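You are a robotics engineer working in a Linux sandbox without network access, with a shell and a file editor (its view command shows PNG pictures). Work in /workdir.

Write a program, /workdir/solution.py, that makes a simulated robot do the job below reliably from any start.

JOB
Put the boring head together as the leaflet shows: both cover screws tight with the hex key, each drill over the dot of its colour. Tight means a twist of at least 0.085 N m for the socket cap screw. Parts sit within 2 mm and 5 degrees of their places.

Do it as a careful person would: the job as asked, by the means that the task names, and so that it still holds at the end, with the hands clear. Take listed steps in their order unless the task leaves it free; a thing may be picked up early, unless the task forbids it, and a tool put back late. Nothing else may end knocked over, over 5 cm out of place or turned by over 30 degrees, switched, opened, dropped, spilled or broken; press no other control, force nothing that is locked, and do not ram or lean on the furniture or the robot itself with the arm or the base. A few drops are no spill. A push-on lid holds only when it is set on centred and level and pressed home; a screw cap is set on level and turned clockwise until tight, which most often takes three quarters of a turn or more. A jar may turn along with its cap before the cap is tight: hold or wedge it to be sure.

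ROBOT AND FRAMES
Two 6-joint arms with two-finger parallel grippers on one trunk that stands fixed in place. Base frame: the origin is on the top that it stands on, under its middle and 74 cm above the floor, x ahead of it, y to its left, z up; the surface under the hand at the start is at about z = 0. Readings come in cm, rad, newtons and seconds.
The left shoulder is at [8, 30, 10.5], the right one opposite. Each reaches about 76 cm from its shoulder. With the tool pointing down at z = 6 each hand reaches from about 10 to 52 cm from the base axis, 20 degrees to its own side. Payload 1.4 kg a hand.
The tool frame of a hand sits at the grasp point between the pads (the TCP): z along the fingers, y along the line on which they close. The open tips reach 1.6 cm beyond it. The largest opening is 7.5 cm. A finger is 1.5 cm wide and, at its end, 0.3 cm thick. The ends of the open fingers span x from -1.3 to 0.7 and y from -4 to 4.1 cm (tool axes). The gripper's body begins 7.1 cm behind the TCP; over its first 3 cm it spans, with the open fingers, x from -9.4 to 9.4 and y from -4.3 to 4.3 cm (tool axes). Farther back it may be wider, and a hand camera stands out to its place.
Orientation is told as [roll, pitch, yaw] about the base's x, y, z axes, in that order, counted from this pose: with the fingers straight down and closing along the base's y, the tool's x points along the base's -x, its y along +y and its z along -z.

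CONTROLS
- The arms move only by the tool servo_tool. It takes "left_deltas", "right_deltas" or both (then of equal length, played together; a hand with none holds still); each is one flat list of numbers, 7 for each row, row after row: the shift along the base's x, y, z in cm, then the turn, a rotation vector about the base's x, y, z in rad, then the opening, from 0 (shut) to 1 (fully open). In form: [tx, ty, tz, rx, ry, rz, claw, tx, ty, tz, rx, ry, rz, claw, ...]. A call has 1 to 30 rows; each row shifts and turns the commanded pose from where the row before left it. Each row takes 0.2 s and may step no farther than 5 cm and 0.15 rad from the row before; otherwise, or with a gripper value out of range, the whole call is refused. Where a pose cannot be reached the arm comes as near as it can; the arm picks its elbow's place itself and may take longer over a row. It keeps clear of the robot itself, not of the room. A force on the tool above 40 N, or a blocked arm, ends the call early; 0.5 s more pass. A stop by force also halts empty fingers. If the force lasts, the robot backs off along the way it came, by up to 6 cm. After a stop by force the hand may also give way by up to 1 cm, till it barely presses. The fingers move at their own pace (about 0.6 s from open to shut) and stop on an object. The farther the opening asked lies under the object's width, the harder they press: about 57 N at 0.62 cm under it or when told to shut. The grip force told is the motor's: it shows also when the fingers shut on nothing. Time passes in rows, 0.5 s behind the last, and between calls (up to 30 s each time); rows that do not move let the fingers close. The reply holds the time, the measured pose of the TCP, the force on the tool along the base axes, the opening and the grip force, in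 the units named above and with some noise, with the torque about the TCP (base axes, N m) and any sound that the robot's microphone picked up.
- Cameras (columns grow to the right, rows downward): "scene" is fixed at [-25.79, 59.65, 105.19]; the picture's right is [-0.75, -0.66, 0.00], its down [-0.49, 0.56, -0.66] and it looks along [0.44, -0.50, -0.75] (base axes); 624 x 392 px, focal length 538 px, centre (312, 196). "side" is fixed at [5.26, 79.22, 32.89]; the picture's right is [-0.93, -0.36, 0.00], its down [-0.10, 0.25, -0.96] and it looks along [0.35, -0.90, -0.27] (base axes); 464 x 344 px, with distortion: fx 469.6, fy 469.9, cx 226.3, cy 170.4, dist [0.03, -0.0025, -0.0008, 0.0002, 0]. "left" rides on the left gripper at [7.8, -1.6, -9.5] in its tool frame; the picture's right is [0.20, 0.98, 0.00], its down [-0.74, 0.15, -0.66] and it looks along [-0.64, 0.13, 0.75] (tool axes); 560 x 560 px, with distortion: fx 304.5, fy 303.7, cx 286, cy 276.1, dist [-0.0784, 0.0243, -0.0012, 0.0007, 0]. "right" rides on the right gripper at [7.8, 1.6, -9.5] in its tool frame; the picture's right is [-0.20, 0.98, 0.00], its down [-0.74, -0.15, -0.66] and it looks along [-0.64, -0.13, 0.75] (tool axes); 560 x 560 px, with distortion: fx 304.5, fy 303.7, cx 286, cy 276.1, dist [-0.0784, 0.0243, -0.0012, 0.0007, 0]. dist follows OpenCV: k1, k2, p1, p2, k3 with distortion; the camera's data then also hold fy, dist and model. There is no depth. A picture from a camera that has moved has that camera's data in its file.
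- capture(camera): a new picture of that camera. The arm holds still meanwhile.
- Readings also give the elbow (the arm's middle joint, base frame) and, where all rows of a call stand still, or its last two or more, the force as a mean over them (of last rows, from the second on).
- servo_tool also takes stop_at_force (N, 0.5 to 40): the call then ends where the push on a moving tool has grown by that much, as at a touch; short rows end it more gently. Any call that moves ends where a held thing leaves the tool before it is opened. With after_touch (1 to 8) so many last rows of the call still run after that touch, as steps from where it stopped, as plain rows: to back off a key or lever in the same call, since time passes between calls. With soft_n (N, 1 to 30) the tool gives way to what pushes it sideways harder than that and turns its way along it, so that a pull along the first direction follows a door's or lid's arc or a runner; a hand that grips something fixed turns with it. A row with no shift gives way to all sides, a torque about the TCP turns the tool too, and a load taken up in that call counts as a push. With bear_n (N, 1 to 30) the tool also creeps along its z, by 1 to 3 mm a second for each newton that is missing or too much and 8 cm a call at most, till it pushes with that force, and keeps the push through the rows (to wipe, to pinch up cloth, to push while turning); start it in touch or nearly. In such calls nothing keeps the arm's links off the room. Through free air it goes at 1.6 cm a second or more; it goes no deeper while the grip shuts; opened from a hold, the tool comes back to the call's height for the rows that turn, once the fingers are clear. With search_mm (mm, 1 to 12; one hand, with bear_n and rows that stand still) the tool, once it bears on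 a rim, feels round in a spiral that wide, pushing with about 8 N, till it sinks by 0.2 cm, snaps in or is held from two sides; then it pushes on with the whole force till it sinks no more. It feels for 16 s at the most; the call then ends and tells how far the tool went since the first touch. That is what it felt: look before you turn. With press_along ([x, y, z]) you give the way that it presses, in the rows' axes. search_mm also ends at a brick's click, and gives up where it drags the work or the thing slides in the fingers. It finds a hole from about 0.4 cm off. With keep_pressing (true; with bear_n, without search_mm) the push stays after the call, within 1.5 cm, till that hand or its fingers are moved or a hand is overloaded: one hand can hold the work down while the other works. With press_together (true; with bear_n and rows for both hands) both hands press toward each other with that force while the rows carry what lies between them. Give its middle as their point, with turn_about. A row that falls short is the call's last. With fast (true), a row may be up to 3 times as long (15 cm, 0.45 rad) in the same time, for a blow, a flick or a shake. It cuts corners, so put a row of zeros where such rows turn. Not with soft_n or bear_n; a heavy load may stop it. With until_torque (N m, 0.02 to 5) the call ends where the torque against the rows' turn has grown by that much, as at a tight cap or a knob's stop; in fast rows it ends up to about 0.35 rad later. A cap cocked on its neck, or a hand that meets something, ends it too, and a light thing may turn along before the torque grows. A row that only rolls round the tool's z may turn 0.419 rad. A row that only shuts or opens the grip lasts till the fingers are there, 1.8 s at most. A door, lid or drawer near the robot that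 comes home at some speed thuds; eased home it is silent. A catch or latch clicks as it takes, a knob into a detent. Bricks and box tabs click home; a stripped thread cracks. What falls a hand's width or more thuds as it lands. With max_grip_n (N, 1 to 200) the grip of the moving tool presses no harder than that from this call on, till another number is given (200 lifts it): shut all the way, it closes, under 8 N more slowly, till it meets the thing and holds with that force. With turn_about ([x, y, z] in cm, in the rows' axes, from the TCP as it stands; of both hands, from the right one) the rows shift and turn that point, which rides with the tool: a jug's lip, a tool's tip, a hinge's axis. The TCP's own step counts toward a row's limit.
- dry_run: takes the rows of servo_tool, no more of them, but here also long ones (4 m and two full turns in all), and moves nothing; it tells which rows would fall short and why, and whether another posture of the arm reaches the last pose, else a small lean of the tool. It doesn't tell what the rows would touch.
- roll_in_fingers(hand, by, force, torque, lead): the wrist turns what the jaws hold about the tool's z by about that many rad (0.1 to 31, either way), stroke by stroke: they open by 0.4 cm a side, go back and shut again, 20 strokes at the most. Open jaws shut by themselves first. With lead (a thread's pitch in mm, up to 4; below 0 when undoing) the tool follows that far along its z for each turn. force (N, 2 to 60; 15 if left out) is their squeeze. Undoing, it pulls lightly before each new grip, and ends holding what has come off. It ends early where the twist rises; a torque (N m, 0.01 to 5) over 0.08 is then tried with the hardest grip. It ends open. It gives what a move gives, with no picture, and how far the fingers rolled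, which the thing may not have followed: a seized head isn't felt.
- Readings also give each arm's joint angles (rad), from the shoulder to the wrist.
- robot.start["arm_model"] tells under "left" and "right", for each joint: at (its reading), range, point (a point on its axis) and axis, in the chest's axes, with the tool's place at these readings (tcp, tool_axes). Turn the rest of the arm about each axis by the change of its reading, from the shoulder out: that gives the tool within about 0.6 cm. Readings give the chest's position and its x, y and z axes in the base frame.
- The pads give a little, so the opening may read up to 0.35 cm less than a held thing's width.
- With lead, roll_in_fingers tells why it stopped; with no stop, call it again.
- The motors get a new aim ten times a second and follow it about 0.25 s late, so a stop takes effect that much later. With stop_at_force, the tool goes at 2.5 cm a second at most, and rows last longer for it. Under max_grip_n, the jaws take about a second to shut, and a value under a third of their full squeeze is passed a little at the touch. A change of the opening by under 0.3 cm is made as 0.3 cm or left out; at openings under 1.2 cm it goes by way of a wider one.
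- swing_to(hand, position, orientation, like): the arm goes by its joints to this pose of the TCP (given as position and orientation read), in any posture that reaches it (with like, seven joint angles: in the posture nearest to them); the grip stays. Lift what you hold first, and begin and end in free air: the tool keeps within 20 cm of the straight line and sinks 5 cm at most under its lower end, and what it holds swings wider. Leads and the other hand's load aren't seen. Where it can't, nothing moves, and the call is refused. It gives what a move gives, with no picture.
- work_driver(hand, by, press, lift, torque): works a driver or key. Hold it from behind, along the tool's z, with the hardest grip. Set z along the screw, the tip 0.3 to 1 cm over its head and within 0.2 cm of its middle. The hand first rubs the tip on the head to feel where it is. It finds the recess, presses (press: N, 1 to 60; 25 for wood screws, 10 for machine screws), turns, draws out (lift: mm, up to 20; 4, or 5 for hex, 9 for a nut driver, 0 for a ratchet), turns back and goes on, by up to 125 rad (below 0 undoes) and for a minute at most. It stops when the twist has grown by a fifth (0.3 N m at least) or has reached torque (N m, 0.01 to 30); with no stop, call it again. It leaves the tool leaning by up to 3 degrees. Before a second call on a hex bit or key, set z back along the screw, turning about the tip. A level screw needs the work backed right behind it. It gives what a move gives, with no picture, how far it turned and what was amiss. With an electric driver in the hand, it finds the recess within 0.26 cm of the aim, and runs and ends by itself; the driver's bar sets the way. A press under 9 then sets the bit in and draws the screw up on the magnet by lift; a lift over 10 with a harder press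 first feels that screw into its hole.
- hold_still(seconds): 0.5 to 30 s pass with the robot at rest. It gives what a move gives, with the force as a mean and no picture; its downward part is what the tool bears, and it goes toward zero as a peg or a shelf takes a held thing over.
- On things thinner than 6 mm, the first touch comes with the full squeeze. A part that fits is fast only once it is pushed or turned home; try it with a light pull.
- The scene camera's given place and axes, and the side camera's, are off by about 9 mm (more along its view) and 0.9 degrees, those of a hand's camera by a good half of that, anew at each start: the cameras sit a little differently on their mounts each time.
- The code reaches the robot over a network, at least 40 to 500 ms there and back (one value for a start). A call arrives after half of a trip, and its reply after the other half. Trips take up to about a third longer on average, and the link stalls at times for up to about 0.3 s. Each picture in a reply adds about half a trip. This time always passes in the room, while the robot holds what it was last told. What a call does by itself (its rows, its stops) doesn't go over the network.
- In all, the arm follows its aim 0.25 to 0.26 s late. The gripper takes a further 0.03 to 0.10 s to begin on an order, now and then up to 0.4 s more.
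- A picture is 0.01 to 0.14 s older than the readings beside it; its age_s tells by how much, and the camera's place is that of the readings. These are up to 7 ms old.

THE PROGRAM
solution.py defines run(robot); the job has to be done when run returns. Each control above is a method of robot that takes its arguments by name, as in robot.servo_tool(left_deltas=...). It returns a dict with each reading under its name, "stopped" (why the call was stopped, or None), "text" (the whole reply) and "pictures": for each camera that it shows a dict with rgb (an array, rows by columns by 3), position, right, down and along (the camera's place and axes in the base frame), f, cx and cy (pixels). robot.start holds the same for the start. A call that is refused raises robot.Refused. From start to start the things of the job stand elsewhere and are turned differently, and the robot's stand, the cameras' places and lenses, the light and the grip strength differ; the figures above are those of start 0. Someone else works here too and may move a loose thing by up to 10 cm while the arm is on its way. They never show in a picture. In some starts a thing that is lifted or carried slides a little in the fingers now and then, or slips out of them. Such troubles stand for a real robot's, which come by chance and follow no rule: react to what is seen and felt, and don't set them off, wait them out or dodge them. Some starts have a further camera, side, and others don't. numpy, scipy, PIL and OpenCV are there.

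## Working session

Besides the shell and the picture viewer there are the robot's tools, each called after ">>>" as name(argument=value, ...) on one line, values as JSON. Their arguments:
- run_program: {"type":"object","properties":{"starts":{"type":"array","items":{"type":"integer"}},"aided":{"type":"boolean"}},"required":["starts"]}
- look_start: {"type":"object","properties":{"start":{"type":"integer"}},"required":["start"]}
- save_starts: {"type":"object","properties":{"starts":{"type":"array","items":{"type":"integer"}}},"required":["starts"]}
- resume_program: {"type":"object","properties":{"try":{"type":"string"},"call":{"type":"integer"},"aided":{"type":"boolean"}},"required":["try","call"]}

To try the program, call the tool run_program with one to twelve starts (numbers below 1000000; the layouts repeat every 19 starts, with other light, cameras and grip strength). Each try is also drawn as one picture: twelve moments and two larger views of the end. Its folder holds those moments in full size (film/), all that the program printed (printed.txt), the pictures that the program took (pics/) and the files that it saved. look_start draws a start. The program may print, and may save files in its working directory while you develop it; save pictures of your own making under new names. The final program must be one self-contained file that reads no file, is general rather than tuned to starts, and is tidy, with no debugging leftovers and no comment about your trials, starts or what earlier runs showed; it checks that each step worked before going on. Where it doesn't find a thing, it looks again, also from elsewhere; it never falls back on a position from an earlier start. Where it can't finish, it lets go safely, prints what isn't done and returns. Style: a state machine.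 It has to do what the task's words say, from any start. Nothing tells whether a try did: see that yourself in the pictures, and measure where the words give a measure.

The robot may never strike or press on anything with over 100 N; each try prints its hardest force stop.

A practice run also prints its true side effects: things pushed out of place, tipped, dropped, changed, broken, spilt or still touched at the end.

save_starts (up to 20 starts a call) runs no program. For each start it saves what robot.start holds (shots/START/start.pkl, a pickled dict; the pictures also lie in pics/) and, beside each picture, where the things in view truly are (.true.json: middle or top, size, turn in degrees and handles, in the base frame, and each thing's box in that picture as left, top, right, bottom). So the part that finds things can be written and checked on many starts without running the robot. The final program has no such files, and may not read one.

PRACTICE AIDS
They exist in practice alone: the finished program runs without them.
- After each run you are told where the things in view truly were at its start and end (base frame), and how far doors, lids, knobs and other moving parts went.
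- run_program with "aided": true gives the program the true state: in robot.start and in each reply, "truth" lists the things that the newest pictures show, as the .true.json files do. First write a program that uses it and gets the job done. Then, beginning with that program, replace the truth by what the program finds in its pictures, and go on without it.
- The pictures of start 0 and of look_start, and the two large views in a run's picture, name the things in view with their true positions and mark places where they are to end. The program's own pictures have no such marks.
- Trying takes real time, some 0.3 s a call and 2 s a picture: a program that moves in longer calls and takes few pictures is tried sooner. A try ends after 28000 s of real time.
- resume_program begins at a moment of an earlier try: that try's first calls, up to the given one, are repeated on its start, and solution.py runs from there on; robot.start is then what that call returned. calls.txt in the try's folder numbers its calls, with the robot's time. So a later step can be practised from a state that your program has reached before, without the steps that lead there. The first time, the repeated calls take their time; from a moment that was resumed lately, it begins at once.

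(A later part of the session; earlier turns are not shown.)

>>> run_program(starts=[38,44,45,46,47,48,49,50], aided=true)

```text
start 38: the program ran to its end; ended at 889 s after 830 calls; force stops 0; side effects: none; picture: runs/029_start38/film.png
truly, at the start (base frame, cm): geared spindle middle [51.9, 11.1, 3.5], turned -155.0 degrees; red dowel drill middle [39.5, -28.0, 4.1], turned -90.0 degrees; geared spindle middle [46.7, 23.7, 3.5], turned -168.0 degrees; black dowel drill middle [39.5, -32.4, 4.1], turned -90.0 degrees; geared spindle middle [47.9, 18.1, 3.5], turned -51.0 degrees; red dowel drill middle [34.5, -36.8, 4.1], turned -90.0 degrees; geared spindle middle [23.7, 18.8, 3.5], turned -110.0 degrees; black dowel drill middle [34.5, -28.0, 4.1], turned -90.0 degrees; geared spindle middle [30.9, 34.1, 2.6], turned 104.0 degrees; red dowel drill middle [39.5, -36.8, 4.1], turned -90.0 degrees; geared spindle middle [28.8, 4.0, 3.5], turned -7.0 degrees; black dowel drill middle [34.5, -32.4, 4.1], turned -90.0 degrees; gear cover plate middle [48.3, -5.0, 2.2], turned -89.0 degrees; brass index pin middle [51.3, -33.5, 3.4], turned 82.0 degrees; socket cap screw middle [28.1, -28.8, 1.3], turned -110.0 degrees; yellow t-handle hex key middle [48.0, -32.0, 5.6], turned -90.0 degrees
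truly, at the end (base frame, cm): geared spindle middle [37.5, -9.8, 4.7], turned 165.0 degrees; red dowel drill middle [37.6, 3.0, 8.2], turned -56.0 degrees; geared spindle middle [37.5, -0.2, 4.7], turned 120.0 degrees; black dowel drill middle [37.5, -6.6, 8.2], turned -62.0 degrees; geared spindle middle [37.5, -6.6, 4.7], turned -94.0 degrees; red dowel drill middle [37.5, -9.8, 8.2], turned -41.0 degrees; geared spindle middle [37.5, -3.4, 4.7], turned -152.0 degrees; black dowel drill middle [37.5, -0.2, 8.2], turned -57.0 degrees; geared spindle middle [37.5, 3.0, 4.7], turned 27.0 degrees; red dowel drill middle [37.5, -3.4, 8.2], turned -26.0 degrees; geared spindle middle [37.5, -13.0, 4.7], turned -27.0 degrees; black dowel drill middle [37.5, -13.0, 8.2], turned -60.0 degrees; gear cover plate middle [37.5, -5.0, 4.5], turned -90.0 degrees; brass index pin middle [37.5, -19.4, 4.8], turned 126.0 degrees; socket cap screw middle [37.5, 6.2, 5.0], turned 177.0 degrees; yellow t-handle hex key middle [48.0, -31.8, 5.6], turned -89.0 degrees
The boring head is put together.
real 1744s cpu 78s calls 830 pics 193 mem 343

start 44: the program ran to its end; ended at 1301 s after 936 calls; force stops 0; side effects: head key is still touched; picture: runs/029_start44/film.png
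truly, at the start (base frame, cm): geared spindle middle [49.0, 24.7, 3.5], turned -5.0 degrees; red dowel drill middle [39.5, -18.0, 4.1], turned -90.0 degrees; geared spindle middle [46.0, 36.0, 3.5], turned -159.0 degrees; black dowel drill middle [39.5, -22.4, 4.1], turned -90.0 degrees; geared spindle middle [49.1, 30.7, 3.5], turned 161.0 degrees; red dowel drill middle [34.5, -26.8, 4.1], turned -90.0 degrees; geared spindle middle [43.0, 43.4, 3.5], turned 9.0 degrees; black dowel drill middle [34.5, -18.0, 4.1], turned -90.0 degrees; geared spindle middle [31.9, 42.7, 3.5], turned -39.0 degrees; red dowel drill middle [39.5, -26.8, 4.1], turned -90.0 degrees; geared spindle middle [24.3, 18.8, 3.5], turned -117.0 degrees; black dowel drill middle [34.5, -22.4, 4.1], turned -90.0 degrees; gear cover plate middle [48.3, 5.0, 2.2], turned -89.0 degrees; brass index pin middle [29.3, -25.4, 3.4], turned 166.0 degrees; socket cap screw middle [36.3, -15.1, 1.3], turned -163.0 degrees; socket cap screw middle [30.2, -6.6, 1.3], turned -178.0 degrees
truly, at the end (base frame, cm): geared spindle middle [38.0, 0.2, 4.7], turned -63.0 degrees; red dowel drill middle [39.5, -18.0, 4.1], turned -90.0 degrees; geared spindle middle [38.0, 6.6, 4.7], turned 115.0 degrees; black dowel drill middle [39.5, -22.4, 4.1], turned -90.0 degrees; geared spindle middle [38.0, 3.4, 4.7], turned 79.0 degrees; red dowel drill middle [34.5, -26.8, 4.1], turned -90.0 degrees; geared spindle middle [38.0, 13.0, 4.7], turned -78.0 degrees; black dowel drill middle [34.5, -18.0, 4.1], turned -90.0 degrees; geared spindle middle [38.0, 9.8, 4.7], turned -135.0 degrees; red dowel drill middle [39.5, -26.8, 4.1], turned -90.0 degrees; geared spindle middle [38.0, -3.0, 4.7], turned -123.0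 degrees; black dowel drill middle [34.5, -22.4, 4.1], turned -90.0 degrees; gear cover plate middle [38.0, 5.0, 4.5], turned -90.0 degrees; brass index pin middle [29.3, -25.4, 3.4], turned 166.0 degrees; socket cap screw middle [38.0, -6.2, 5.0], turned -170.0 degrees; socket cap screw middle [38.0, 16.2, 5.0], turned 170.0 degrees
Setback: the screw is not as it was.
Setback: the key does not go in.
Setback: the key does not go in.
time limit
real 2446s cpu 110s calls 936 pics 206 mem 337

start 45: the program ran to its end; ended at 1028 s after 892 calls; force stops 0; side effects: none; picture: runs/029_start45/film.png
truly, at the start (base frame, cm): geared spindle middle [45.0, 14.3, 3.5], turned 54.0 degrees; red dowel drill middle [34.5, -28.0, 4.1], turned -90.0 degrees; geared spindle middle [46.0, 23.8, 3.5], turned -110.0 degrees; black dowel drill middle [34.5, -32.4, 4.1], turned -90.0 degrees; geared spindle middle [40.1, 23.1, 3.5], turned 15.0 degrees; red dowel drill middle [29.5, -36.8, 4.1], turned -90.0 degrees; geared spindle middle [17.6, 5.9, 3.5], turned 55.0 degrees; black dowel drill middle [29.5, -28.0, 4.1], turned -90.0 degrees; geared spindle middle [40.6, 32.5, 3.5], turned -174.0 degrees; red dowel drill middle [34.5, -36.8, 4.1], turned -90.0 degrees; geared spindle middle [17.7, -3.4, 3.5], turned -88.0 degrees; black dowel drill middle [29.5, -32.4, 4.1], turned -90.0 degrees; gear cover plate middle [43.3, -5.0, 2.2], turned -89.0 degrees; brass index pin middle [37.8, -34.7, 3.4], turned 130.0 degrees; socket cap screw middle [23.8, -31.9, 1.3], turned -127.0 degrees; socket cap screw middle [42.5, -26.4, 1.3], turned -51.0 degrees
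truly, at the end (base frame, cm): geared spindle middle [32.9, -9.8, 4.7], turned 8.0 degrees; red dowel drill middle [33.0, 2.9, 8.2], turned -51.0 degrees; geared spindle middle [32.9, -3.4, 4.7], turned -170.0 degrees; black dowel drill middle [32.9, -6.7, 8.2], turned -43.0 degrees; geared spindle middle [32.9, -6.7, 4.7], turned -54.0 degrees; red dowel drill middle [32.8, -9.8, 8.2], turned -27.0 degrees; geared spindle middle [33.0, 3.0, 4.7], turned 173.0 degrees; black dowel drill middle [32.9, -0.2, 8.2], turned -53.0 degrees; geared spindle middle [33.0, -0.2, 4.7], turned 102.0 degrees; red dowel drill middle [32.9, -3.4, 8.2], turned -28.0 degrees; geared spindle middle [32.8, -13.0, 4.7], turned -121.0 degrees; black dowel drill middle [32.8, -13.0, 8.2], turned -60.0 degrees; gear cover plate middle [32.9, -5.0, 4.5], turned -91.0 degrees; brass index pin middle [32.8, -19.5, 4.8], turned -179.0 degrees; socket cap screw middle [33.0, 6.2, 5.0], turned 152.0 degrees; socket cap screw middle [32.8, -16.2, 5.0], turned -117.0 degrees
Setback: the spindle is not as it was.
Setback: the screw is not as it was.
Setback: the key does not go in.
The boring head is put together.
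real 2170s cpu 126s calls 892 pics 172 mem 346

start 46: the program ran to its end; ended at 883 s after 814 calls; force stops 0; side effects: none; picture: runs/029_start46/film.png
truly, at the start (base frame, cm): geared spindle middle [39.5, 36.0, 3.7], turned -90.0 degrees; red dowel drill middle [39.5, -18.0, 4.1], turned -90.0 degrees; geared spindle middle [45.2, 31.2, 3.5], turned -63.0 degrees; black dowel drill middle [39.5, -22.4, 4.1], turned -90.0 degrees; geared spindle middle [46.4, 36.9, 3.5], turned 20.0 degrees; red dowel drill middle [34.5, -26.8, 4.1], turned -90.0 degrees; geared spindle middle [28.0, 29.5, 3.5], turned -150.0 degrees; black dowel drill middle [34.5, -18.0, 4.1], turned -90.0 degrees; geared spindle middle [29.1, 20.4, 3.5], turned -54.0 degrees; red dowel drill middle [39.5, -26.8, 4.1], turned -90.0 degrees; geared spindle middle [40.2, 42.6, 3.5], turned 171.0 degrees; black dowel drill middle [34.5, -22.4, 4.1], turned -90.0 degrees; gear cover plate middle [48.3, 5.0, 2.2], turned -89.0 degrees; brass index pin middle [29.4, 15.1, 3.4], turned -174.0 degrees; socket cap screw middle [30.0, 8.8, 1.3], turned -148.0 degrees; yellow t-handle hex key middle [48.0, -22.0, 5.6], turned -90.0 degrees
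truly, at the end (base frame, cm): geared spindle middle [37.5, 6.6, 4.7], turned -176.0 degrees; red dowel drill middle [37.6, 13.0, 8.2], turned -52.0 degrees; geared spindle middle [37.5, 3.4, 4.7], turned -146.0 degrees; black dowel drill middle [37.5, 3.4, 8.2], turned -51.0 degrees; geared spindle middle [37.5, 9.8, 4.7], turned -66.0 degrees; red dowel drill middle [37.5, 0.2, 8.2], turned -59.0 degrees; geared spindle middle [37.5, 0.2, 4.7], turned 141.0 degrees; black dowel drill middle [37.5, 9.8, 8.2], turned -72.0 degrees; geared spindle middle [37.5, -3.0, 4.7], turned -74.0 degrees; red dowel drill middle [37.5, 6.6, 8.2], turned -55.0 degrees; geared spindle middle [37.6, 13.0, 4.7], turned 61.0 degrees; black dowel drill middle [37.5, -3.0, 8.2], turned -65.0 degrees; gear cover plate middle [37.5, 5.0, 4.5], turned -90.0 degrees; brass index pin middle [37.5, -9.4, 4.8], turned 155.0 degrees; socket cap screw middle [37.6, -6.2, 5.0], turned 146.0 degrees; socket cap screw middle [37.5, 16.2, 5.0], turned 175.0 degrees
Setback: 1.0013333333333334 is not a number from 0 to 1.
Setback: the spindle slipped out of the left hand.
Setback: there is no room for the fingers at the key.
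The boring head is put together.
real 1788s cpu 81s calls 813 pics 176 mem 337

start 47: the program ran to its end; ended at 630 s after 394 calls; force stops 0; side effects: none; picture: runs/029_start47/film.png
truly, at the start (base frame, cm): geared spindle middle [44.8, 42.7, 3.5], turned -25.0 degrees; red dowel drill middle [39.5, -13.0, 4.1], turned -90.0 degrees; geared spindle middle [46.9, 34.4, 3.5], turned 137.0 degrees; black dowel drill middle [39.5, -17.4, 4.1], turned -90.0 degrees; geared spindle middle [49.7, 26.7, 3.5], turned 127.0 degrees; red dowel drill middle [34.5, -21.8, 4.1], turned -90.0 degrees; geared spindle middle [32.9, 41.0, 3.7], turned -90.0 degrees; black dowel drill middle [34.5, -13.0, 4.1], turned -90.0 degrees; geared spindle middle [23.8, 34.9, 3.5], turned 134.0 degrees; red dowel drill middle [39.5, -21.8, 4.1], turned -90.0 degrees; geared spindle middle [23.8, 17.8, 3.5], turned 103.0 degrees; black dowel drill middle [34.5, -17.4, 4.1], turned -90.0 degrees; gear cover plate middle [48.3, 10.0, 2.2], turned -89.0 degrees; brass index pin middle [23.9, -20.4, 3.4], turned -129.0 degrees; socket cap screw middle [28.0, 24.4, 1.3], turned -74.0 degrees; socket cap screw middle [30.5, 8.4, 1.3], turned 32.0 degrees
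truly, at the end (base frame, cm): geared spindle middle [37.5, 14.8, 4.7], turned -117.0 degrees; red dowel drill middle [39.5, -13.0, 4.1], turned -90.0 degrees; geared spindle middle [37.5, 5.2, 4.7], turned 53.0 degrees; black dowel drill middle [39.5, -17.4, 4.1], turned -90.0 degrees; geared spindle middle [49.3, 23.8, 2.9], turned 178.0 degrees; red dowel drill middle [34.5, -21.8, 4.1], turned -90.0 degrees; geared spindle middle [37.5, 11.6, 4.7], turned 174.0 degrees; black dowel drill middle [34.5, -13.0, 4.1], turned -90.0 degrees; geared spindle middle [37.5, 8.4, 4.7], turned 29.0 degrees; red dowel drill middle [39.5, -21.8, 4.1], turned -90.0 degrees; geared spindle middle [37.5, 2.0, 4.7], turned 94.0 degrees; black dowel drill middle [34.5, -17.4, 4.1], turned -90.0 degrees; gear cover plate middle [48.3, 10.0, 2.2], turned -89.0 degrees; brass index pin middle [23.9, -20.4, 3.4], turned -129.0 degrees; socket cap screw middle [28.0, 24.4, 1.3], turned -74.0 degrees; socket cap screw middle [30.5, 8.4, 1.3], turned 32.0 degrees
Setback: the spindle slipped out of the left hand.
Not done: put the spindle into its place at y = 8.0 cm in the head.
Not done: put the cover into its place at y = 0.0 cm in the head.
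Not done: put the screw into its place at y = -11.2 cm in the head.
Not done: put the screw into its place at y = 11.2 cm in the head.
Not done: tighten the screw at y = -11.2 cm in the head.
Not done: tighten the screw at y = 11.2 cm in the head.
Not done: put the red drill into its place at y = 8.0 cm in the head.
Not done: put the black drill into its place at y = 4.8 cm in the head.
Not done: put the red drill into its place at y = 1.6 cm in the head.
Not done: put the black drill into its place at y = -1.6 cm in the head.
Not done: put the red drill into its place at y = -4.8 cm in the head.
Not done: put the black drill into its place at y = -8.0 cm in the head.
Not done: put the index pin into its place at y = -14.4 cm in the head.
real 927s cpu 69s calls 394 pics 107 mem 343

start 48: the program ran to its end; ended at 608 s after 428 calls; force stops 0; side effects: none; picture: runs/029_start48/film.png
truly, at the start (base frame, cm): geared spindle middle [40.2, 32.4, 3.5], turned -174.0 degrees; red dowel drill middle [34.5, -13.0, 4.1], turned -90.0 degrees; geared spindle middle [46.7, 36.3, 3.5], turned -34.0 degrees; black dowel drill middle [34.5, -17.4, 4.1], turned -90.0 degrees; geared spindle middle [39.9, 41.2, 3.5], turned 179.0 degrees; red dowel drill middle [29.5, -21.8, 4.1], turned -90.0 degrees; geared spindle middle [21.3, 19.5, 3.5], turned 72.0 degrees; black dowel drill middle [29.5, -13.0, 4.1], turned -90.0 degrees; geared spindle middle [18.2, 5.0, 3.5], turned 99.0 degrees; red dowel drill middle [34.5, -21.8, 4.1], turned -90.0 degrees; geared spindle middle [34.9, 47.2, 3.5], turned -117.0 degrees; black dowel drill middle [29.5, -17.4, 4.1], turned -90.0 degrees; gear cover plate middle [43.3, 10.0, 2.2], turned -89.0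 degrees; brass index pin middle [19.1, 30.4, 3.4], turned -75.0 degrees; socket cap screw middle [25.8, 43.8, 1.3], turned 114.0 degrees; socket cap screw middle [25.9, -2.7, 1.3], turned -131.0 degrees
truly, at the end (base frame, cm): geared spindle middle [32.7, 8.4, 4.7], turned 89.0 degrees; red dowel drill middle [34.5, -13.0, 4.1], turned -90.0 degrees; geared spindle middle [32.6, 11.6, 4.7], turned -143.0 degrees; black dowel drill middle [34.5, -17.4, 4.1], turned -90.0 degrees; geared spindle middle [32.6, 18.0, 4.7], turned 23.0 degrees; red dowel drill middle [29.5, -21.8, 4.1], turned -90.0 degrees; geared spindle middle [32.7, 5.2, 4.7], turned 22.0 degrees; black dowel drill middle [29.5, -13.0, 4.1], turned -90.0 degrees; geared spindle middle [32.7, 2.0, 4.7], turned 111.0 degrees; red dowel drill middle [34.5, -21.8, 4.1], turned -90.0 degrees; geared spindle middle [32.6, 14.8, 4.7], turned 123.0 degrees; black dowel drill middle [29.5, -17.4, 4.1], turned -90.0 degrees; gear cover plate middle [32.7, 10.0, 4.5], turned -90.0 degrees; brass index pin middle [19.1, 30.4, 3.4], turned -75.0 degrees; socket cap screw middle [25.9, 43.8, 1.3], turned 114.0 degrees; socket cap screw middle [32.8, -1.2, 5.0], turned -177.0 degrees
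Setback: 1.0013333333333334 is not a number from 0 to 1.
Setback: the spindle is not as it was.
Setback: there is no way to take a screw to its place.
Setback: there is no way to take a screw to its place.
Setback: there is no way to take a screw to its place.
Setback: there is no way to take a screw to its place.
Setback: there is no way to take a screw to its place.
Setback: there is no way to take a screw to its place.
Setback: there is no way to take a screw to its place.
Setback: there is no way to take a screw to its place.
Setback: there is no way to take a screw to its place.
Setback: there is no way to take a screw to its place.
Setback: there is no way to take a screw to its place.
Setback: there is no way to take a screw to its place.
Setback: there is no way to take a screw to its place.
Setback: there is no way to take a screw to its place.
Not done: put the screw into its place at y = 11.2 cm in the head.
Not done: tighten the screw at y = -11.2 cm in the head.
Not done: tighten the screw at y = 11.2 cm in the head.
Not done: put the red drill into its place at y = 8.0 cm in the head.
Not done: put the black drill into its place at y = 4.8 cm in the head.
Not done: put the red drill into its place at y = 1.6 cm in the head.
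Not done: put the black drill into its place at y = -1.6 cm in the head.
Not done: put the red drill into its place at y = -4.8 cm in the head.
Not done: put the black drill into its place at y = -8.0 cm in the head.
Not done: put the index pin into its place at y = -14.4 cm in the head.
real 1073s cpu 64s calls 427 pics 101 mem 340

start 49: the program ran to its end; ended at 740 s after 482 calls; force stops 0; side effects: none; picture: runs/029_start49/film.png
truly, at the start (base frame, cm): geared spindle middle [39.5, 36.0, 3.7], turned -90.0 degrees; red dowel drill middle [39.5, -18.0, 4.1], turned -90.0 degrees; geared spindle middle [48.4, 27.1, 3.5], turned -85.0 degrees; black dowel drill middle [39.5, -22.4, 4.1], turned -90.0 degrees; geared spindle middle [46.7, 32.5, 3.5], turned -165.0 degrees; red dowel drill middle [34.5, -26.8, 4.1], turned -90.0 degrees; geared spindle middle [23.9, 15.1, 3.5], turned 118.0 degrees; black dowel drill middle [34.5, -18.0, 4.1], turned -90.0 degrees; geared spindle middle [22.1, 22.0, 3.5], turned -178.0 degrees; red dowel drill middle [39.5, -26.8, 4.1], turned -90.0 degrees; geared spindle middle [30.1, 13.9, 3.5], turned 97.0 degrees; black dowel drill middle [34.5, -22.4, 4.1], turned -90.0 degrees; gear cover plate middle [48.3, 5.0, 2.2], turned -89.0 degrees; brass index pin middle [26.1, 24.2, 3.4], turned 95.0 degrees; socket cap screw middle [23.2, 31.3, 1.3], turned 155.0 degrees; socket cap screw middle [31.0, -6.0, 1.3], turned -141.0 degrees
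truly, at the end (base frame, cm): geared spindle middle [37.5, 9.8, 4.7], turned -179.0 degrees; red dowel drill middle [39.5, -18.0, 4.1], turned -90.0 degrees; geared spindle middle [37.5, 3.4, 4.7], turned -161.0 degrees; black dowel drill middle [39.5, -22.4, 4.1], turned -90.0 degrees; geared spindle middle [37.5, 6.6, 4.7], turned 121.0 degrees; red dowel drill middle [34.5, -26.8, 4.1], turned -90.0 degrees; geared spindle middle [37.5, 0.2, 4.7], turned 87.0 degrees; black dowel drill middle [34.5, -18.0, 4.1], turned -90.0 degrees; geared spindle middle [37.5, 13.0, 4.7], turned 22.0 degrees; red dowel drill middle [39.5, -26.8, 4.1], turned -90.0 degrees; geared spindle middle [37.5, -3.0, 4.7], turned 92.0 degrees; black dowel drill middle [34.5, -22.4, 4.1], turned -90.0 degrees; gear cover plate middle [48.1, 5.1, 2.2], turned -89.0 degrees; brass index pin middle [26.1, 24.2, 3.4], turned 95.0 degrees; socket cap screw middle [23.2, 31.3, 1.3], turned 155.0 degrees; socket cap screw middle [31.1, -6.0, 1.3], turned -141.0 degrees
Setback: the spindle is not as it was.
Setback: the cover slipped out of the left hand.
Not done: put the cover into its place at y = 0.0 cm in the head.
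Not done: put the screw into its place at y = -11.2 cm in the head.
Not done: put the screw into its place at y = 11.2 cm in the head.
Not done: tighten the screw at y = -11.2 cm in the head.
Not done: tighten the screw at y = 11.2 cm in the head.
Not done: put the red drill into its place at y = 8.0 cm in the head.
Not done: put the black drill into its place at y = 4.8 cm in the head.
Not done: put the red drill into its place at y = 1.6 cm in the head.
Not done: put the black drill into its place at y = -1.6 cm in the head.
Not done: put the red drill into its place at y = -4.8 cm in the head.
Not done: put the black drill into its place at y = -8.0 cm in the head.
Not done: put the index pin into its place at y = -14.4 cm in the head.
real 1169s cpu 96s calls 482 pics 115 mem 341

start 50: the program ran to its end; ended at 982 s after 683 calls; force stops 0; side effects: none; picture: runs/029_start50/film.png
truly, at the start (base frame, cm): geared spindle middle [49.2, 34.7, 3.5], turned 76.0 degrees; red dowel drill middle [39.5, -18.0, 4.1], turned -90.0 degrees; geared spindle middle [49.3, 23.9, 3.5], turned 173.0 degrees; black dowel drill middle [39.5, -22.4, 4.1], turned -90.0 degrees; geared spindle middle [39.5, 23.6, 3.7], turned -90.0 degrees; red dowel drill middle [34.5, -26.8, 4.1], turned -90.0 degrees; geared spindle middle [25.8, 31.3, 3.5], turned 40.0 degrees; black dowel drill middle [34.5, -18.0, 4.1], turned -90.0 degrees; geared spindle middle [23.8, 19.7, 3.5], turned -98.0 degrees; red dowel drill middle [39.5, -26.8, 4.1], turned -90.0 degrees; geared spindle middle [22.5, 7.4, 3.5], turned -11.0 degrees; black dowel drill middle [34.5, -22.4, 4.1], turned -90.0 degrees; gear cover plate middle [48.3, 5.0, 2.2], turned -89.0 degrees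; brass index pin middle [44.2, -19.2, 3.4], turned -141.0 degrees; socket cap screw middle [31.2, 16.6, 1.3], turned 160.0 degrees; socket cap screw middle [28.2, 16.1, 1.3], turned -107.0 degrees
truly, at the end (base frame, cm): geared spindle middle [37.7, 12.9, 4.7], turned -12.0 degrees; red dowel drill middle [37.7, 12.9, 8.2], turned -56.0 degrees; geared spindle middle [37.7, 6.6, 4.7], turned 103.0 degrees; black dowel drill middle [37.6, 3.3, 8.2], turned -49.0 degrees; geared spindle middle [37.7, 0.2, 4.7], turned -161.0 degrees; red dowel drill middle [37.6, 0.2, 8.2], turned -51.0 degrees; geared spindle middle [37.7, 9.8, 4.7], turned -38.0 degrees; black dowel drill middle [37.7, 9.8, 8.2], turned -65.0 degrees; geared spindle middle [37.7, 3.4, 4.7], turned -149.0 degrees; red dowel drill middle [37.7, 6.6, 8.2], turned -42.0 degrees; geared spindle middle [37.6, -3.0, 4.7], turned -44.0 degrees; black dowel drill middle [37.6, -3.0, 8.2], turned -76.0 degrees; gear cover plate middle [37.7, 5.0, 4.5], turned -90.0 degrees; brass index pin middle [37.6, -9.4, 4.8], turned -88.0 degrees; socket cap screw middle [37.8, 16.2, 5.0], turned 168.0 degrees; socket cap screw middle [37.6, -6.2, 5.0], turned -34.0 degrees
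Setback: the screw is not as it was.
Setback: there is no way to take a key to its place.
Setback: there is no way to take a key to its place.
Setback: there is no way to take a key to its place.
Setback: there is no way to take a key to its place.
Setback: there is no way to take a key to its place.
Setback: there is no way to take a key to its place.
Setback: there is no way to take a key to its place.
Setback: there is no way to take a key to its place.
Setback: there is no way to take a key to its place.
Setback: there is no way to take a key to its place.
Setback: there is no way to take a key to its place.
Setback: there is no way to take a key to its place.
Setback: there is no way to take a key to its place.
Setback: there is no way to take a key to its place.
Setback: there is no way to take a key to its place.
Setback: there is no way to take a key to its place.
Setback: there is no way to take a key to its place.
Setback: there is no way to take a key to its place.
Setback: there is no way to take a key to its place.
Setback: there is no way to take a key to its place.
Setback: there is no way to take a key to its place.
Setback: there is no way to take a key to its place.
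Setback: there is no way to take a key to its place.
Setback: there is no way to take a key to its place.
Setback: there is no way to take a key to its place.
Setback: there is no way to take a key to its place.
Setback: there is no way to take a key to its place.
Setback: there is no way to take a key to its place.
Not done: put the key back into its block.
real 1821s cpu 107s calls 683 pics 166 mem 350
```

```bash
cd /workdir/runs; for s in 38 44 45 46 47 48 49 50; do echo == $s $(head -1 029_start$s/log.txt); grep -h "PUSHTEST" 029_start$s/log.txt | awk '{printf "%s ", $0; if (NR%4==0) print ""}' | sed 's/#[0-9]* p[0-9]* [0-9]*s PUSHTEST//g' | head -3; grep -c "touch " 029_start$s/log.txt; grep "kit slid\|ranged" 029_start$s/log.txt | awk '{printf "%s ", $0} END {print ""}' | sed 's/p[0-9]* [0-9]*s *//g; s/  */ /g' | cut -c1-900; done
```

```text
== 38 #0 p0 0s 21:32:40
 spindle 0.8 [2.1, 7.3]  spindle 1.5 [2.1, 7.3]  spindle 2.2 [2.1, 7.3]  spindle 0.2 [2.1, 7.4] 
 red drill 0.8 [5.3, 11.0]  red drill 1.5 [5.3, 11.0]  red drill 2.2 [5.3, 11.0]  red drill 0.2 [5.3, 11.0] 
 index pin 0.8 [2.3, 7.2]  index pin 1.5 [2.3, 7.2]  index pin 2.2 [2.3, 7.2]  index pin 0.2 [2.3, 7.3] 
173
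#167 ranged [ 0.04 -0.05 -0.05] #198 ranged [-0.02 0.05 0.06] #217 ranged [0. 0. 0.] #272 ranged [-0.03 0.05 0.07] #325 ranged [-0.01 0.01 -0. ] #505 ranged [-0.03 -0.01 0.01] #541 ranged [-0.1 -0.19 0.24] #554 ranged [-0. 0.01 0.05] #572 ranged [-0.01 -0.03 -0.02] #643 ranged [-0.01 -0.01 -0.01] #778 ranged [-0.07 -0.04 0.07] #812 ranged [-0. -0.02 -0. ] 
== 44 #0 p0 0s 21:32:11
 spindle 0.8 [2.1, 7.4]  spindle 1.5 [2.1, 7.3]  spindle 2.2 [2.1, 7.3]  spindle 0.2 [2.1, 7.4] 
222
#102 ranged [-0.04 0.08 0.09] #184 ranged [ 0.01 -0.02 -0.03] #213 ranged [ 0.01 -0.03 -0.04] #293 kit slid [-0.38 -0.12] -0.61 #297 kit slid [-0.08 0.1 ] 0.66 #306 kit slid [ 0.51 -0.04] 0.09 #316 kit slid [ 0.28 -0.02] -0.11 #327 kit slid [-0.53 0.13] -0.65 #338 kit slid [-0.19 0.04] 0.52 #341 kit slid [-0.2 -0.05] 0.18 #348 kit slid [ 0.64 -0.09] -0.12 #360 kit slid [-0.32 0.09] 0.02 #372 kit slid [-0.3 0.03] -0.23 #378 ranged [-0. -0.03 -0. ] #399 ranged [-0.01 -0.02 0. ] #420 ranged [-0.01 -0.02 -0. ] #442 ranged [-0.01 -0.02 -0. ] #468 ranged [-0.01 -0.02 -0. ] #487 ranged [-0.02 -0.15 0.17] #507 ranged [-0.01 -0.06 0.08] #525 ranged [-0. 0.01 -0.02] #549 ranged [-0. 0.01 0. ] #571 ranged [0.01 0. 0. ] #591 ranged [0. 0. 0.] #613 ranged [0. 0.01 0. ] #628 kit slid [-0.23 -0.12] -0.08 #631 kit slid [ 0.33 -0.05] -0.46 #637 kit slid [ 0.46 -0.04] 0.50 #648 kit slid [-0.58 0.43] 1.01 
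== 45 #0 p0 0s 21:32:47
 spindle 0.8 [2.1, 7.3]  spindle 1.5 [2.1, 7.3]  spindle 2.2 [2.1, 7.3]  spindle 0.2 [2.1, 7.4] 
 red drill 0.8 [5.3, 11.0]  red drill 1.5 [5.3, 11.0]  red drill 2.2 [5.3, 11.0]  red drill 0.2 [5.3, 11.0] 
 index pin 0.8 [2.3, 7.2]  index pin 1.5 [2.3, 7.2]  index pin 2.2 [2.3, 7.2]  index pin 0.2 [2.3, 7.2] 
276
#64 ranged [-0.07 -0. 0.09] #171 ranged [-0.04 0.1 0.11] #214 ranged [ 0.01 -0. -0.01] #327 kit slid [-0.11 -0.05] -0.20 #366 ranged [ 0.01 -0.01 -0. ] #375 kit slid [-0.17 0. ] 0.36 #381 kit slid [-0.24 0.07] 0.07 #389 kit slid [ 0.43 -0.05] -0.36 #398 kit slid [-0.19 0.07] -0.10 #405 ranged [-0.01 0.05 -0.06] #417 ranged [ 0.01 0.01 -0.01] #439 ranged [ 0. 0.01 -0.01] #464 ranged [ 0. 0.01 -0.01] #499 ranged [ 0.01 0.01 -0.01] #531 kit slid [ 0.26 -0.07] 0.16 #549 ranged [0.03 0.18 0.19] #573 kit slid [-0.33 -0. ] -0.63 #581 ranged [-0.11 -0.05 0.12] #609 kit slid [-0.05 0.12] 0.99 #620 kit slid [-0.06 -0.06] -0.86 #629 ranged [-0.08 -0.05 0.1 ] #644 kit slid [ 0.35 -0.04] 0.42 #654 kit slid [-0.21 0.01] -0.43 #662 ranged [ 0.01 0.01 -0.04] #686 kit slid [-0.15 -0.04] 0.65 #689 kit slid [ 0.28 -0.01] -0.06 #696 kit slid [-0.22 0.09] -0.47 #704 ranged [ 0.03 0.03 -0.06] #725 ranged [0. 
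== 46 #0 p0 0s 21:32:10
 spindle 0.8 [2.1, 7.3]  spindle 1.5 [2.1, 7.3]  spindle 2.2 [2.1, 7.3]  spindle 0.2 [2.2, 7.5] 
 red drill 0.8 [5.3, 11.0]  red drill 1.5 [5.3, 11.0]  red drill 2.2 [5.3, 11.0]  red drill 0.2 [5.3, 11.0] 
 index pin 0.8 [2.3, 7.2]  index pin 1.5 [2.3, 7.2]  index pin 2.2 [2.3, 7.2]  index pin 0.2 [2.3, 7.2] 
205
#128 ranged [-0.03 0.05 0.07] #172 ranged [-0.03 0.06 0.06] #215 ranged [-0.03 0.06 0.05] #232 ranged [-0.01 0.02 0.01] #250 ranged [-0. -0.01 -0. ] #279 ranged [-0.01 -0. -0.02] #414 ranged [-0.04 -0.01 0.01] #425 ranged [-0.01 -0.03 0.01] #456 ranged [ 0. -0. -0.] #468 ranged [0. 0.03 0. ] #489 ranged [-0.01 0.04 0.01] #507 ranged [-0.01 0.04 0.01] #605 ranged [-0.25 -0.17 0.24] 
== 47 #0 p0 0s 21:32:08
 spindle 0.8 [2.1, 7.4]  spindle 1.5 [2.1, 7.3]  spindle 2.2 [2.1, 7.3]  spindle 0.2 [2.1, 7.4] 
27
#231 ranged [-0.01 0.04 0.03] 
== 48 #0 p0 0s 21:32:11
 spindle 0.8 [2.1, 7.4]  spindle 1.5 [2.1, 7.3]  spindle 2.2 [2.1, 7.3]  spindle 0.2 [2.1, 7.4] 
86
#115 ranged [-0.02 0.06 0.09] #155 ranged [-0.01 0.07 0.08] #205 ranged [-0.01 -0.02 -0.04] #256 ranged [-0.04 0.02 0.01] #342 kit slid [-0.19 -0.02] 0.15 #353 kit slid [-0.21 0.04] 0.08 #361 kit slid [ 0.34 -0.01] -0.22 #415 kit slid [-0.12 -0.16] 0.34 
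== 49 #0 p0 0s 21:32:46
 spindle 0.8 [2.1, 7.4]  spindle 1.5 [2.1, 7.3]  spindle 2.2 [2.1, 7.3]  spindle 0.2 [2.2, 7.5] 
80
#84 ranged [-0.02 0.04 0.05] #105 ranged [-0.01 0.02 0.03] #125 ranged [-0.01 0.02 0.02] #197 ranged [-0.04 0.1 0.11] #232 ranged [-0.01 0.04 0.03] #252 ranged [-0.01 0.01 0.01] 
== 50 #0 p0 0s 21:32:47
 spindle 0.8 [2.1, 7.4]  spindle 1.5 [2.1, 7.3]  spindle 2.2 [2.1, 7.3]  spindle 0.2 [2.1, 7.4] 
 red drill 0.8 [5.3, 11.0]  red drill 1.5 [5.3, 11.0]  red drill 2.2 [5.3, 11.0]  red drill 0.2 [5.4, 11.1] 
 index pin 0.8 [2.3, 7.2]  index pin 1.5 [2.3, 7.2]  index pin 2.2 [2.3, 7.2]  index pin 0.2 [2.3, 7.2] 
131
#110 ranged [-0.04 0.06 0.06] #145 ranged [-0.03 0.07 0.08] #188 ranged [-0.03 0.05 0.04] #354 ranged [-0.03 -0.05 -0.01] #366 ranged [-0.05 -0.07 0.08] #389 kit slid [-0.32 -0.02] -0.28 #396 ranged [-0.02 -0.17 0.19] #400 kit slid [0.26 0.07] 0.17 
```

```bash
cd /workdir/runs; awk '/PLAN tighten the screw at y = 11.2/{f=1} f{print}' 029_start44/log.txt | head -70 | cut -c1-170
```

```text
#368 p92 516s PLAN tighten the screw at y = 11.2 cm in the head | held key r g8.2 lean-11 c0.2 @[-10.00 1.00 0.90] t0.0 h0 > l g8.2 lean-11 c0.1 @[0.00 11.20 4.00] t0.0 h
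#370 p93 519s look right no kit fit s0.58 n867
#370 p93 519s   held True firm s0.80 n163 slid s0.80 [-0.01 -0.    0.  ] [-0.  -0.   0.1] [-10.10 0.79 6.70] t0.5 h-0 (no truth)
#372 p94 521s   kit slid [-0.3   0.03] -0.23
#372 p94 521s   held True firm s0.75 n161 slid s0.75 [ 0.  0. -0.] [-0.   0.   0.1] [-10.10 1.10 2.15] t0.7 h138 (no truth)
#375 p94 525s     touch [-10.     1.     1.52] [-10.00 0.89 1.75] t0.3 h171 F[3.4 4.8 3.5] T[-0.09 -0.03 -0.03] w1.29
#376 p94 526s     touch [-10.     1.     0.95] [-10.02 0.90 1.58] t0.5 h-158 F[-3.5 -4.9  7.5] T[ 0.01 -0.07 -0.01] w1.29
#377 p94 527s     touch [-10.     1.     1.38] [-10.01 0.88 1.64] t0.5 h-155 F[-2.  -2.8  3.3] T[-0.05 -0.04 -0.06] w1.29
#378 p95 527s look right no kit fit s0.59 n885
#378 p95 527s   held True firm s0.74 n145 slid s0.73 [ 0.01  0.   -0.  ] [0.  0.1 0.1] [-10.02 0.85 1.64] t0.5 h-168 (no truth)
#378 p95 527s   ranged [-0.   -0.03 -0.  ]
#381 p95 531s     touch [-10.     1.     1.65] [-10.04 0.88 1.78] t0.2 h95 F[-0.8 -0.6  1.3] T[-0.06  0.   -0.05] w1.29
#382 p95 532s     touch [-10.     1.     0.98] [-10.09 0.84 1.56] t0.2 h95 F[ 1.6  3.  15.1] T[-0.05 -0.05 -0.01] w1.29
#383 p95 533s     touch [-10.     1.     1.36] [-10.09 0.91 1.66] t0.0 h161 F[-4.9 -7.8  1.2] T[ 0.01 -0.1  -0.07] w1.29
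#385 p96 534s   held True firm s0.74 n158 slid s0.75 [-0. -0. -0.] [-0.  -0.1  0. ] [-9.96 1.08 2.51] t0.2 h-154 (no truth)
#387 p96 537s     touch [-10.     1.     1.72] [-10.09 0.88 1.77] t0.2 h95 F[0.1 1.6 2.2] T[-0.1   0.   -0.01] w1.29
#388 p96 539s     touch [-10.     1.     0.97] [-10.12 0.83 1.59] t0.2 h113 F[ 1.4  3.  14.7] T[-0.04 -0.05 -0.05] w1.29
#389 p96 540s     touch [-10.     1.     1.39] [-10.06 0.89 1.69] t0.2 h145 F[-3.9 -4.6  4.2] T[ 0.   -0.04 -0.05] w1.29
#391 p96 542s     touch [-9.99  1.08  1.51] [-10.03 0.97 1.73] t0.2 h94 F[1.8 1.4 4.7] T[-0.1  -0.03 -0.01] w1.29
#392 p96 543s     touch [-9.99  1.08  0.93] [-10.04 0.96 1.61] t0.2 h128 F[ 0.6  2.1 13.3] T[-0.05 -0.03  0.  ] w1.29
#393 p96 544s     touch [-9.99  1.08  1.41] [-10.05 1.02 1.69] t0.1 h165 F[-4.3 -6.6  2. ] T[ 0.04 -0.08 -0.03] w1.29
#396 p96 548s     touch [-10.05   0.94   1.63] [-10.14 0.78 1.77] t0.5 h62 F[2.4 4.9 3.8] T[-0.05  0.   -0.03] w1.29
#397 p96 549s     touch [-10.05   0.94   0.97] [-10.19 0.77 1.62] t0.3 h51 F[ 1.5  3.1 12.2] T[-0.04 -0.03 -0.02] w1.29
#398 p96 550s     touch [-10.05   0.94   1.42] [-10.14 0.79 1.67] t0.2 h50 F[-4.5 -5.9  1.6] T[ 0.   -0.07 -0.04] w1.29
#399 p97 550s look right no kit fit s0.62 n840
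#399 p97 550s   held True firm s0.77 n140 slid s0.77 [ 0. -0. -0.] [-0.1  0.1  0.1] [-10.15 0.77 1.67] t0.4 h54 (no truth)
#399 p97 550s   ranged [-0.01 -0.02  0.  ]
#401 p97 553s     touch [-9.92  1.    1.66] [-10.02 0.85 1.75] t0.6 h52 F[0.6 2.5 3.3] T[-0.05  0.01 -0.05] w1.29
#402 p97 554s     touch [-9.92  1.    0.95] [-10.04 0.82 1.58] t0.2 h26 F[-2.4 -2.5 12.5] T[-0.01 -0.05  0.01] w1.29
#403 p97 555s     touch [-9.92  1.    1.38] [-9.99 0.91 1.70] t0.2 h-9 F[-4.2 -5.8  3.7] T[ 0.   -0.12 -0.04] w1.29
#405 p98 556s   held True firm s0.74 n159 slid s0.74 [-0. -0. -0.] [-0.  -0.1 -0. ] [-9.90 1.06 2.39] t0.2 h-111 (no truth)
#407 p98 559s     touch [-10.06   1.09   1.61] [-10.12 0.88 1.72] t0.2 h72 F[3.6 4.2 5.1] T[-0.02  0.01 -0.01] w1.29
#408 p98 560s     touch [-10.06   1.09   0.92] [-10.14 0.88 1.58] t0.1 h44 F[ 2.6  2.1 15.6] T[ 0.   -0.02  0.04] w1.29
#409 p98 561s     touch [-10.06   1.09   1.38] [-10.10 0.95 1.66] t0.0 h-1 F[-3.3 -6.7  2.4] T[ 0.02 -0.03  0.03] w1.29
#412 p98 565s     touch [-10.     0.86   1.43] [-10.09 0.65 1.72] t0.4 h63 F[3.8 4.8 6.8] T[-0.05 -0.03  0.01] w1.29
#413 p98 566s     touch [-10.     0.86   0.92] [-10.16 0.62 1.58] t0.3 h40 F[ 2.1  3.1 13.8] T[-0.02 -0.01  0.05] w1.29
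#414 p98 567s     touch [-10.     0.86   1.38] [-10.06 0.71 1.69] t0.2 h43 F[-5.3 -4.8  2.5] T[ 0.   -0.03 -0.01] w1.29
#417 p98 570s     touch [-9.92  1.13  1.73] [-10.04 0.92 1.80] t0.4 h47 F[1.6 1.4 1.2] T[-0.07 -0.03  0.04] w1.29
#418 p98 572s     touch [-9.92  1.13  1.  ] [-10.06 0.99 1.62] t0.4 h65 F[ 1.9  1.5 12.5] T[ 0.   -0.01 -0.01] w1.29
#419 p98 573s     touch [-9.92  1.13  1.42] [-10.00 1.09 1.71] t0.3 h58 F[-3.5 -7.3  2.2] T[ 0.03 -0.01  0.03] w1.29
#420 p99 573s look right no kit fit s0.61 n853
#420 p99 573s   held True firm s0.73 n144 slid s0.73 [ 0. -0. -0.] [-0.   0.1  0.1] [-10.00 1.06 1.71] t0.5 h61 (no truth)
#420 p99 573s   ranged [-0.01 -0.02 -0.  ]
#423 p99 577s     touch [-10.12   0.97   1.52] [-10.20 0.82 1.72] t0.5 h62 F[1.9 1.6 3.1] T[-0.03 -0.02 -0.03] w1.29
#424 p99 578s     touch [-10.12   0.97   0.92] [-10.21 0.77 1.58] t0.2 h31 F[-0.9 -0.6 10.5] T[-0.06 -0.01  0.  ] w1.29
#425 p99 579s     touch [-10.12   0.97   1.38] [-10.17 0.87 1.70] t0.1 h-14 F[-2.1 -3.4  1.7] T[-0.03 -0.04  0.03] w1.29
#427 p100 580s   held True firm s0.75 n164 slid s0.76 [-0.  0. -0.] [ 0.  -0.1  0. ] [-10.09 1.03 2.50] t0.3 h-137 (no truth)
#429 p100 583s     touch [-9.89  0.9   1.74] [-10.01 0.72 1.89] t0.4 h43 F[-0.1  1.1  1.5] T[-0.11  0.02 -0.07] w1.29
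#430 p100 584s     touch [-9.89  0.9   1.09] [-10.01 0.71 1.66] t0.4 h43 F[ 1.7  3.4 12.3] T[-0.04 -0.01 -0.02] w1.29
#431 p100 586s     touch [-9.89  0.9   1.46] [-10.01 0.75 1.72] t0.3 h27 F[-1.  -1.6  3.8] T[-0.09  0.02 -0.01] w1.29
#434 p100 589s     touch [-10.02   1.2    1.54] [-10.20 1.00 1.72] t0.3 h60 F[4.1 4.8 7. ] T[0.01 0.03 0.02] w1.29
#435 p100 590s     touch [-10.02   1.2    0.92] [-10.23 0.98 1.61] t0.3 h52 F[ 2.3  1.8 12.2] T[-0.02  0.02  0.07] w1.29
#436 p100 591s     touch [-10.02   1.2    1.41] [-10.20 1.05 1.69] t0.2 h50 F[-4.1 -7.8  1.6] T[ 0.02 -0.01  0.06] w1.29
#439 p100 595s     touch [-10.09   0.8    1.47] [-10.26 0.58 1.74] t0.5 h52 F[3.4 4.1 4.7] T[-0.04  0.   -0.03] w1.29
#440 p100 596s     touch [-10.09   0.8    0.94] [-10.31 0.58 1.64] t0.4 h55 F[ 1.3  3.2 11.9] T[-0.02 -0.02 -0.04] w1.29
#441 p100 597s     touch [-10.09   0.8    1.44] [-10.23 0.70 1.75] t0.2 h54 F[2.4 2.4 5. ] T[ 0.03 -0.03  0.01] w1.29
#442 p101 597s look right no kit fit s0.61 n900
#442 p101 597s   held True firm s0.77 n142 slid s0.77 [ 0. -0. -0.] [-0.1  0.1  0. ] [-10.23 0.67 1.75] t0.4 h59 (no truth)
#442 p101 597s   ranged [-0.01 -0.02 -0.  ]
#445 p101 601s     touch [-9.83  1.08  1.79] [-10.01 0.87 1.84] t0.5 h52 F[0.5 2.3 1.7] T[-0.1   0.03 -0.04] w1.29
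#446 p101 602s     touch [-9.83  1.08  1.04] [-10.01 0.89 1.61] t0.1 h64 F[ 2.   3.4 13.7] T[-0.03  0.   -0.03] w1.29
#447 p101 603s     touch [-9.83  1.08  1.41] [-9.93 1.01 1.71] t0.1 h-21 F[-3.6 -5.9  1.5] T[-0.01 -0.01 -0.04] w1.29
#449 p102 604s   held True firm s0.73 n154 slid s0.73 [ 0.  0. -0.] [0.  0.1 0.1] [-10.04 0.87 2.29] t0.4 h81 (no truth)
#451 p102 608s     touch [-10.16   1.1    1.55] [-10.22 0.94 1.77] t0.1 h42 F[1.1 1.4 5.1] T[0.01 0.   0.07] w1.29
#452 p102 609s     touch [-10.16   1.1    0.97] [-10.18 0.91 1.65] t0.1 h117 F[ 2.   2.9 13.6] T[-0.05  0.03  0.02] w1.29
#453 p102 610s     touch [-10.16   1.1    1.45] [-10.13 1.04 1.75] t0.1 h-92 F[-5.1 -7.6 -0.1] T[ 0.08 -0.02  0.  ] w1.29
#454 p102 611s TROUBLE insert the key does not go in
#454 p102 611s RECOVER
#457 p103 613s PLAN tighten the screw at y = 11.2 cm in the head | held key r g8.2 lean-11 c0.2 @[-10.00 1.00 0.90] t0.0 h0 > l g8.2 lean-11 c0.1 @[0.00 11.20 4.00] t0.0 
#459 p104 616s   held True firm s0.75 n163 slid s0.76 [-0.01 -0.01 -0.  ] [-0.  -0.3 -0. ] [-10.19 1.18 6.75] t0.6 h-93 (no truth)
```

```bash
cd /workdir/runs; grep -v "touch \|held True\|TAKE\|RELEASE\|SEARCH" 029_start48/log.txt | tail -n 32 | cut -c1-230; echo; grep -v "touch \|held True\|TAKE\|RELEASE\|SEARCH\|PUSHT" 029_start50/log.txt | awk '/PLAN tighten/{f=1} f' | head -24 | cut -c1-230
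```

```text
#133 p31 199s   stock  =spindle[-0.  -1.6  4.7]t1*(err [-0.    0.   -0.03] true t0)
#133 p31 199s PLAN put the spindle into its place at y = 1.6 cm in the head | spindle[14.2 26.3  3.5]t1 l g3.9 lean-7 c0.1 @[0.00 1.60 2.08] t0.0 h0
#155 p37 230s look left no kit fit s0.80 n661
#155 p37 230s   ranged [-0.01  0.07  0.08]
#178 p39 256s   stock  =spindle[-0.   1.6  4.7]t1*(err [-0.01  0.02 -0.  ] true t0)
#178 p39 256s PLAN put the spindle into its place at y = 4.8 cm in the head | spindle[ 7.4 31.1  3.5]t1 l g3.9 lean-7 c0.1 @[0.00 4.80 2.08] t0.0 h0
#182 p40 264s   stock  +spindle[ 9.2 25.4  2.4]t103(err [-0.08 -0.07  0.17] true t104) -spindle[ 7.4 31.1  3.5]t1
#182 p40 264s TROUBLE take the spindle is not as it was
#182 p40 264s RECOVER
#184 p41 266s PLAN put the spindle into its place at y = 4.8 cm in the head | spindle[ 2.4 37.1  3.5]t1 l g3.9 lean0 c0.1 @[0.00 4.80 2.08] t0.0 h0
#205 p47 301s look left no kit fit s0.78 n612
#205 p47 301s   ranged [-0.01 -0.02 -0.04]
#214 p48 312s   stock  =spindle[-0.   4.8  4.7]t1*(err [-0.03  0.02 -0.04] true t0)
#214 p48 312s PLAN put the spindle into its place at y = 8.0 cm in the head | spindle[ 9.2 25.5  2.4]t103 l g3.9 lean-75 c1.3 @[-14.82 11.50 1.30] t44.7 h0 > l g3.9 lean-37 c0.5 @[0.00 8.00 2.08] t0.0 h0
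#234 p54 350s PLAN put the spindle into its place at y = 8.0 cm in the head | spindle[-13.1  11.5   3.1]t45 l g3.9 lean-37 c0.5 @[0.00 8.00 2.08] t0.0 h0
#256 p60 376s look left no kit fit s0.78 n1067
#256 p60 376s   ranged [-0.04  0.02  0.01]
#280 p62 404s   stock  =spindle[-0.   8.   4.7]t1*(err [-0.13  0.03  0.  ] true t0)
#280 p62 404s PLAN put the cover into its place at y = 0.0 cm in the head | cover[10.8 -0.   2.2]t0 l g0.45 lean-7 c0.2 @[0.00 0.00 4.10] t0.0 h0
#310 p68 441s   stock  =cover[0.  0.  4.4]t1*(err [-0.07  0.02 -0.14] true t0)
#310 p68 441s PLAN put the screw into its place at y = -11.2 cm in the head | screw[ -6.6 -12.7   1.3]t80 l g1.7 lean-98 c2.0 @[-13.00 12.47 1.16] t80.2 h-90 > l g1.7 lean-60 c3.2 @[0.00 -11.20 4.00] t0.0 h0
#329 p74 470s PLAN put the screw into its place at y = -11.2 cm in the head | screw[-13.   11.6   1.3]t80 l g1.7 lean-60 c3.2 @[0.00 -11.20 4.00] t0.0 h0
#342 p78 488s   kit slid [-0.19 -0.02] 0.15
#353 p80 501s   kit slid [-0.21  0.04] 0.08
#353 p80 501s   stock  -key[ 18.8 -25.1   0.3]t101 =screw[ -0.  -11.2   5.1]t0*(err [-0.31  0.    0.07] true t0)
#357 p81 512s   stock  +key[ 10.4 -27.    5.6]t1(no truth)
#361 p82 520s   kit slid [ 0.34 -0.01] -0.22
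#397 p94 563s GIVE_UP
#397 p94 563s RECOVER
#399 p95 564s PLAN put the key back into its block | key[ 10.4 -27.    5.6]t1 r g8.2 lean-11 c0.6 @[10.50 -27.00 1.10] t0.0 h0
#415 p100 588s   kit slid [-0.12 -0.16] 0.34
#426 p101 602s FINISH

#332 p78 477s PLAN tighten the screw at y = -11.2 cm in the head | key[ 10.3 -26.9   5.6]t3 r g8.2 lean-11 c3.0 @[0.00 -11.20 4.00] t0.0 h0
#345 p81 500s APPROACH
#354 p84 511s look right no kit fit s0.74 n933
#354 p84 511s   ranged [-0.03 -0.05 -0.01]
#356 p84 514s PLAN tighten the screw at y = 11.2 cm in the head | held key r g8.2 lean-11 c0.2 @[-10.00 1.00 0.90] t0.0 h0 > l g8.2 lean-11 c0.2 @[0.00 11.20 4.00] t0.0 h0
#366 p87 526s look right no kit fit s0.75 n934
#366 p87 526s   ranged [-0.05 -0.07  0.08]
#374 p88 536s PLAN tighten the screw at y = 11.2 cm in the head | key[-10.    1.    5.7]t0 l g8.2 lean-11 c0.2 @[0.00 11.20 4.00] t0.0 h0
#386 p91 560s APPROACH
#389 p92 568s   kit slid [-0.32 -0.02] -0.28
#396 p94 576s look left no kit fit s0.75 n621
#396 p94 576s   ranged [-0.02 -0.17  0.19]
#398 p94 579s PLAN put the red drill into its place at y = 8.0 cm in the head | held key l g8.2 lean-10 c0.2 @[-10.00 5.50 0.90] t0.0 h0
#400 p95 584s   kit slid [0.26 0.07] 0.17
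#412 p97 598s PLAN put the red drill into its place at y = 8.0 cm in the head | red drill[  2. -23.   4.]t0 r g4.4 lean-37 c0.9 @[0.00 8.00 5.30] t0.0 h0
#445 p103 645s   stock  =red drill[0.1 8.  8.1]t1*(err [-0.14  0.11 -0.11] true t0)
#445 p103 645s PLAN put the black drill into its place at y = 4.8 cm in the head | black drill[ -2.9 -23.    4. ]t1 r g4.4 lean-30 c0.6 @[0.00 4.80 5.30] t0.0 h0
#470 p109 678s   stock  =black drill[0.  4.8 8.1]t0*(err [-0.16  0.04 -0.15] true t0)
#470 p109 678s PLAN put the red drill into its place at y = 1.6 cm in the head | red drill[  2.  -31.8   4. ]t0 r g4.4 lean-30 c0.5 @[0.00 1.60 5.30] t0.0 h0
#497 p115 713s   stock  =red drill[0.  1.7 8.1]t1*(err [-0.19  0.07 -0.11] true t0)
#497 p115 713s PLAN put the black drill into its place at y = -1.6 cm in the head | black drill[  2.  -27.4   4. ]t1 r g4.4 lean-22 c0.3 @[0.00 -1.60 5.30] t0.0 h0
#522 p121 745s   stock  =black drill[ 0.  -1.6  8.1]t0*(err [-0.07  0.09 -0.11] true t0)
#522 p121 745s PLAN put the red drill into its place at y = -4.8 cm in the head | red drill[ -3.  -31.8   4. ]t1 r g4.4 lean-22 c0.3 @[0.00 -4.80 5.30] t0.0 h0
#549 p127 780s   stock  =red drill[ 0.  -4.8  8.1]t0*(err [-0.09  0.04 -0.09] true t0)
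```

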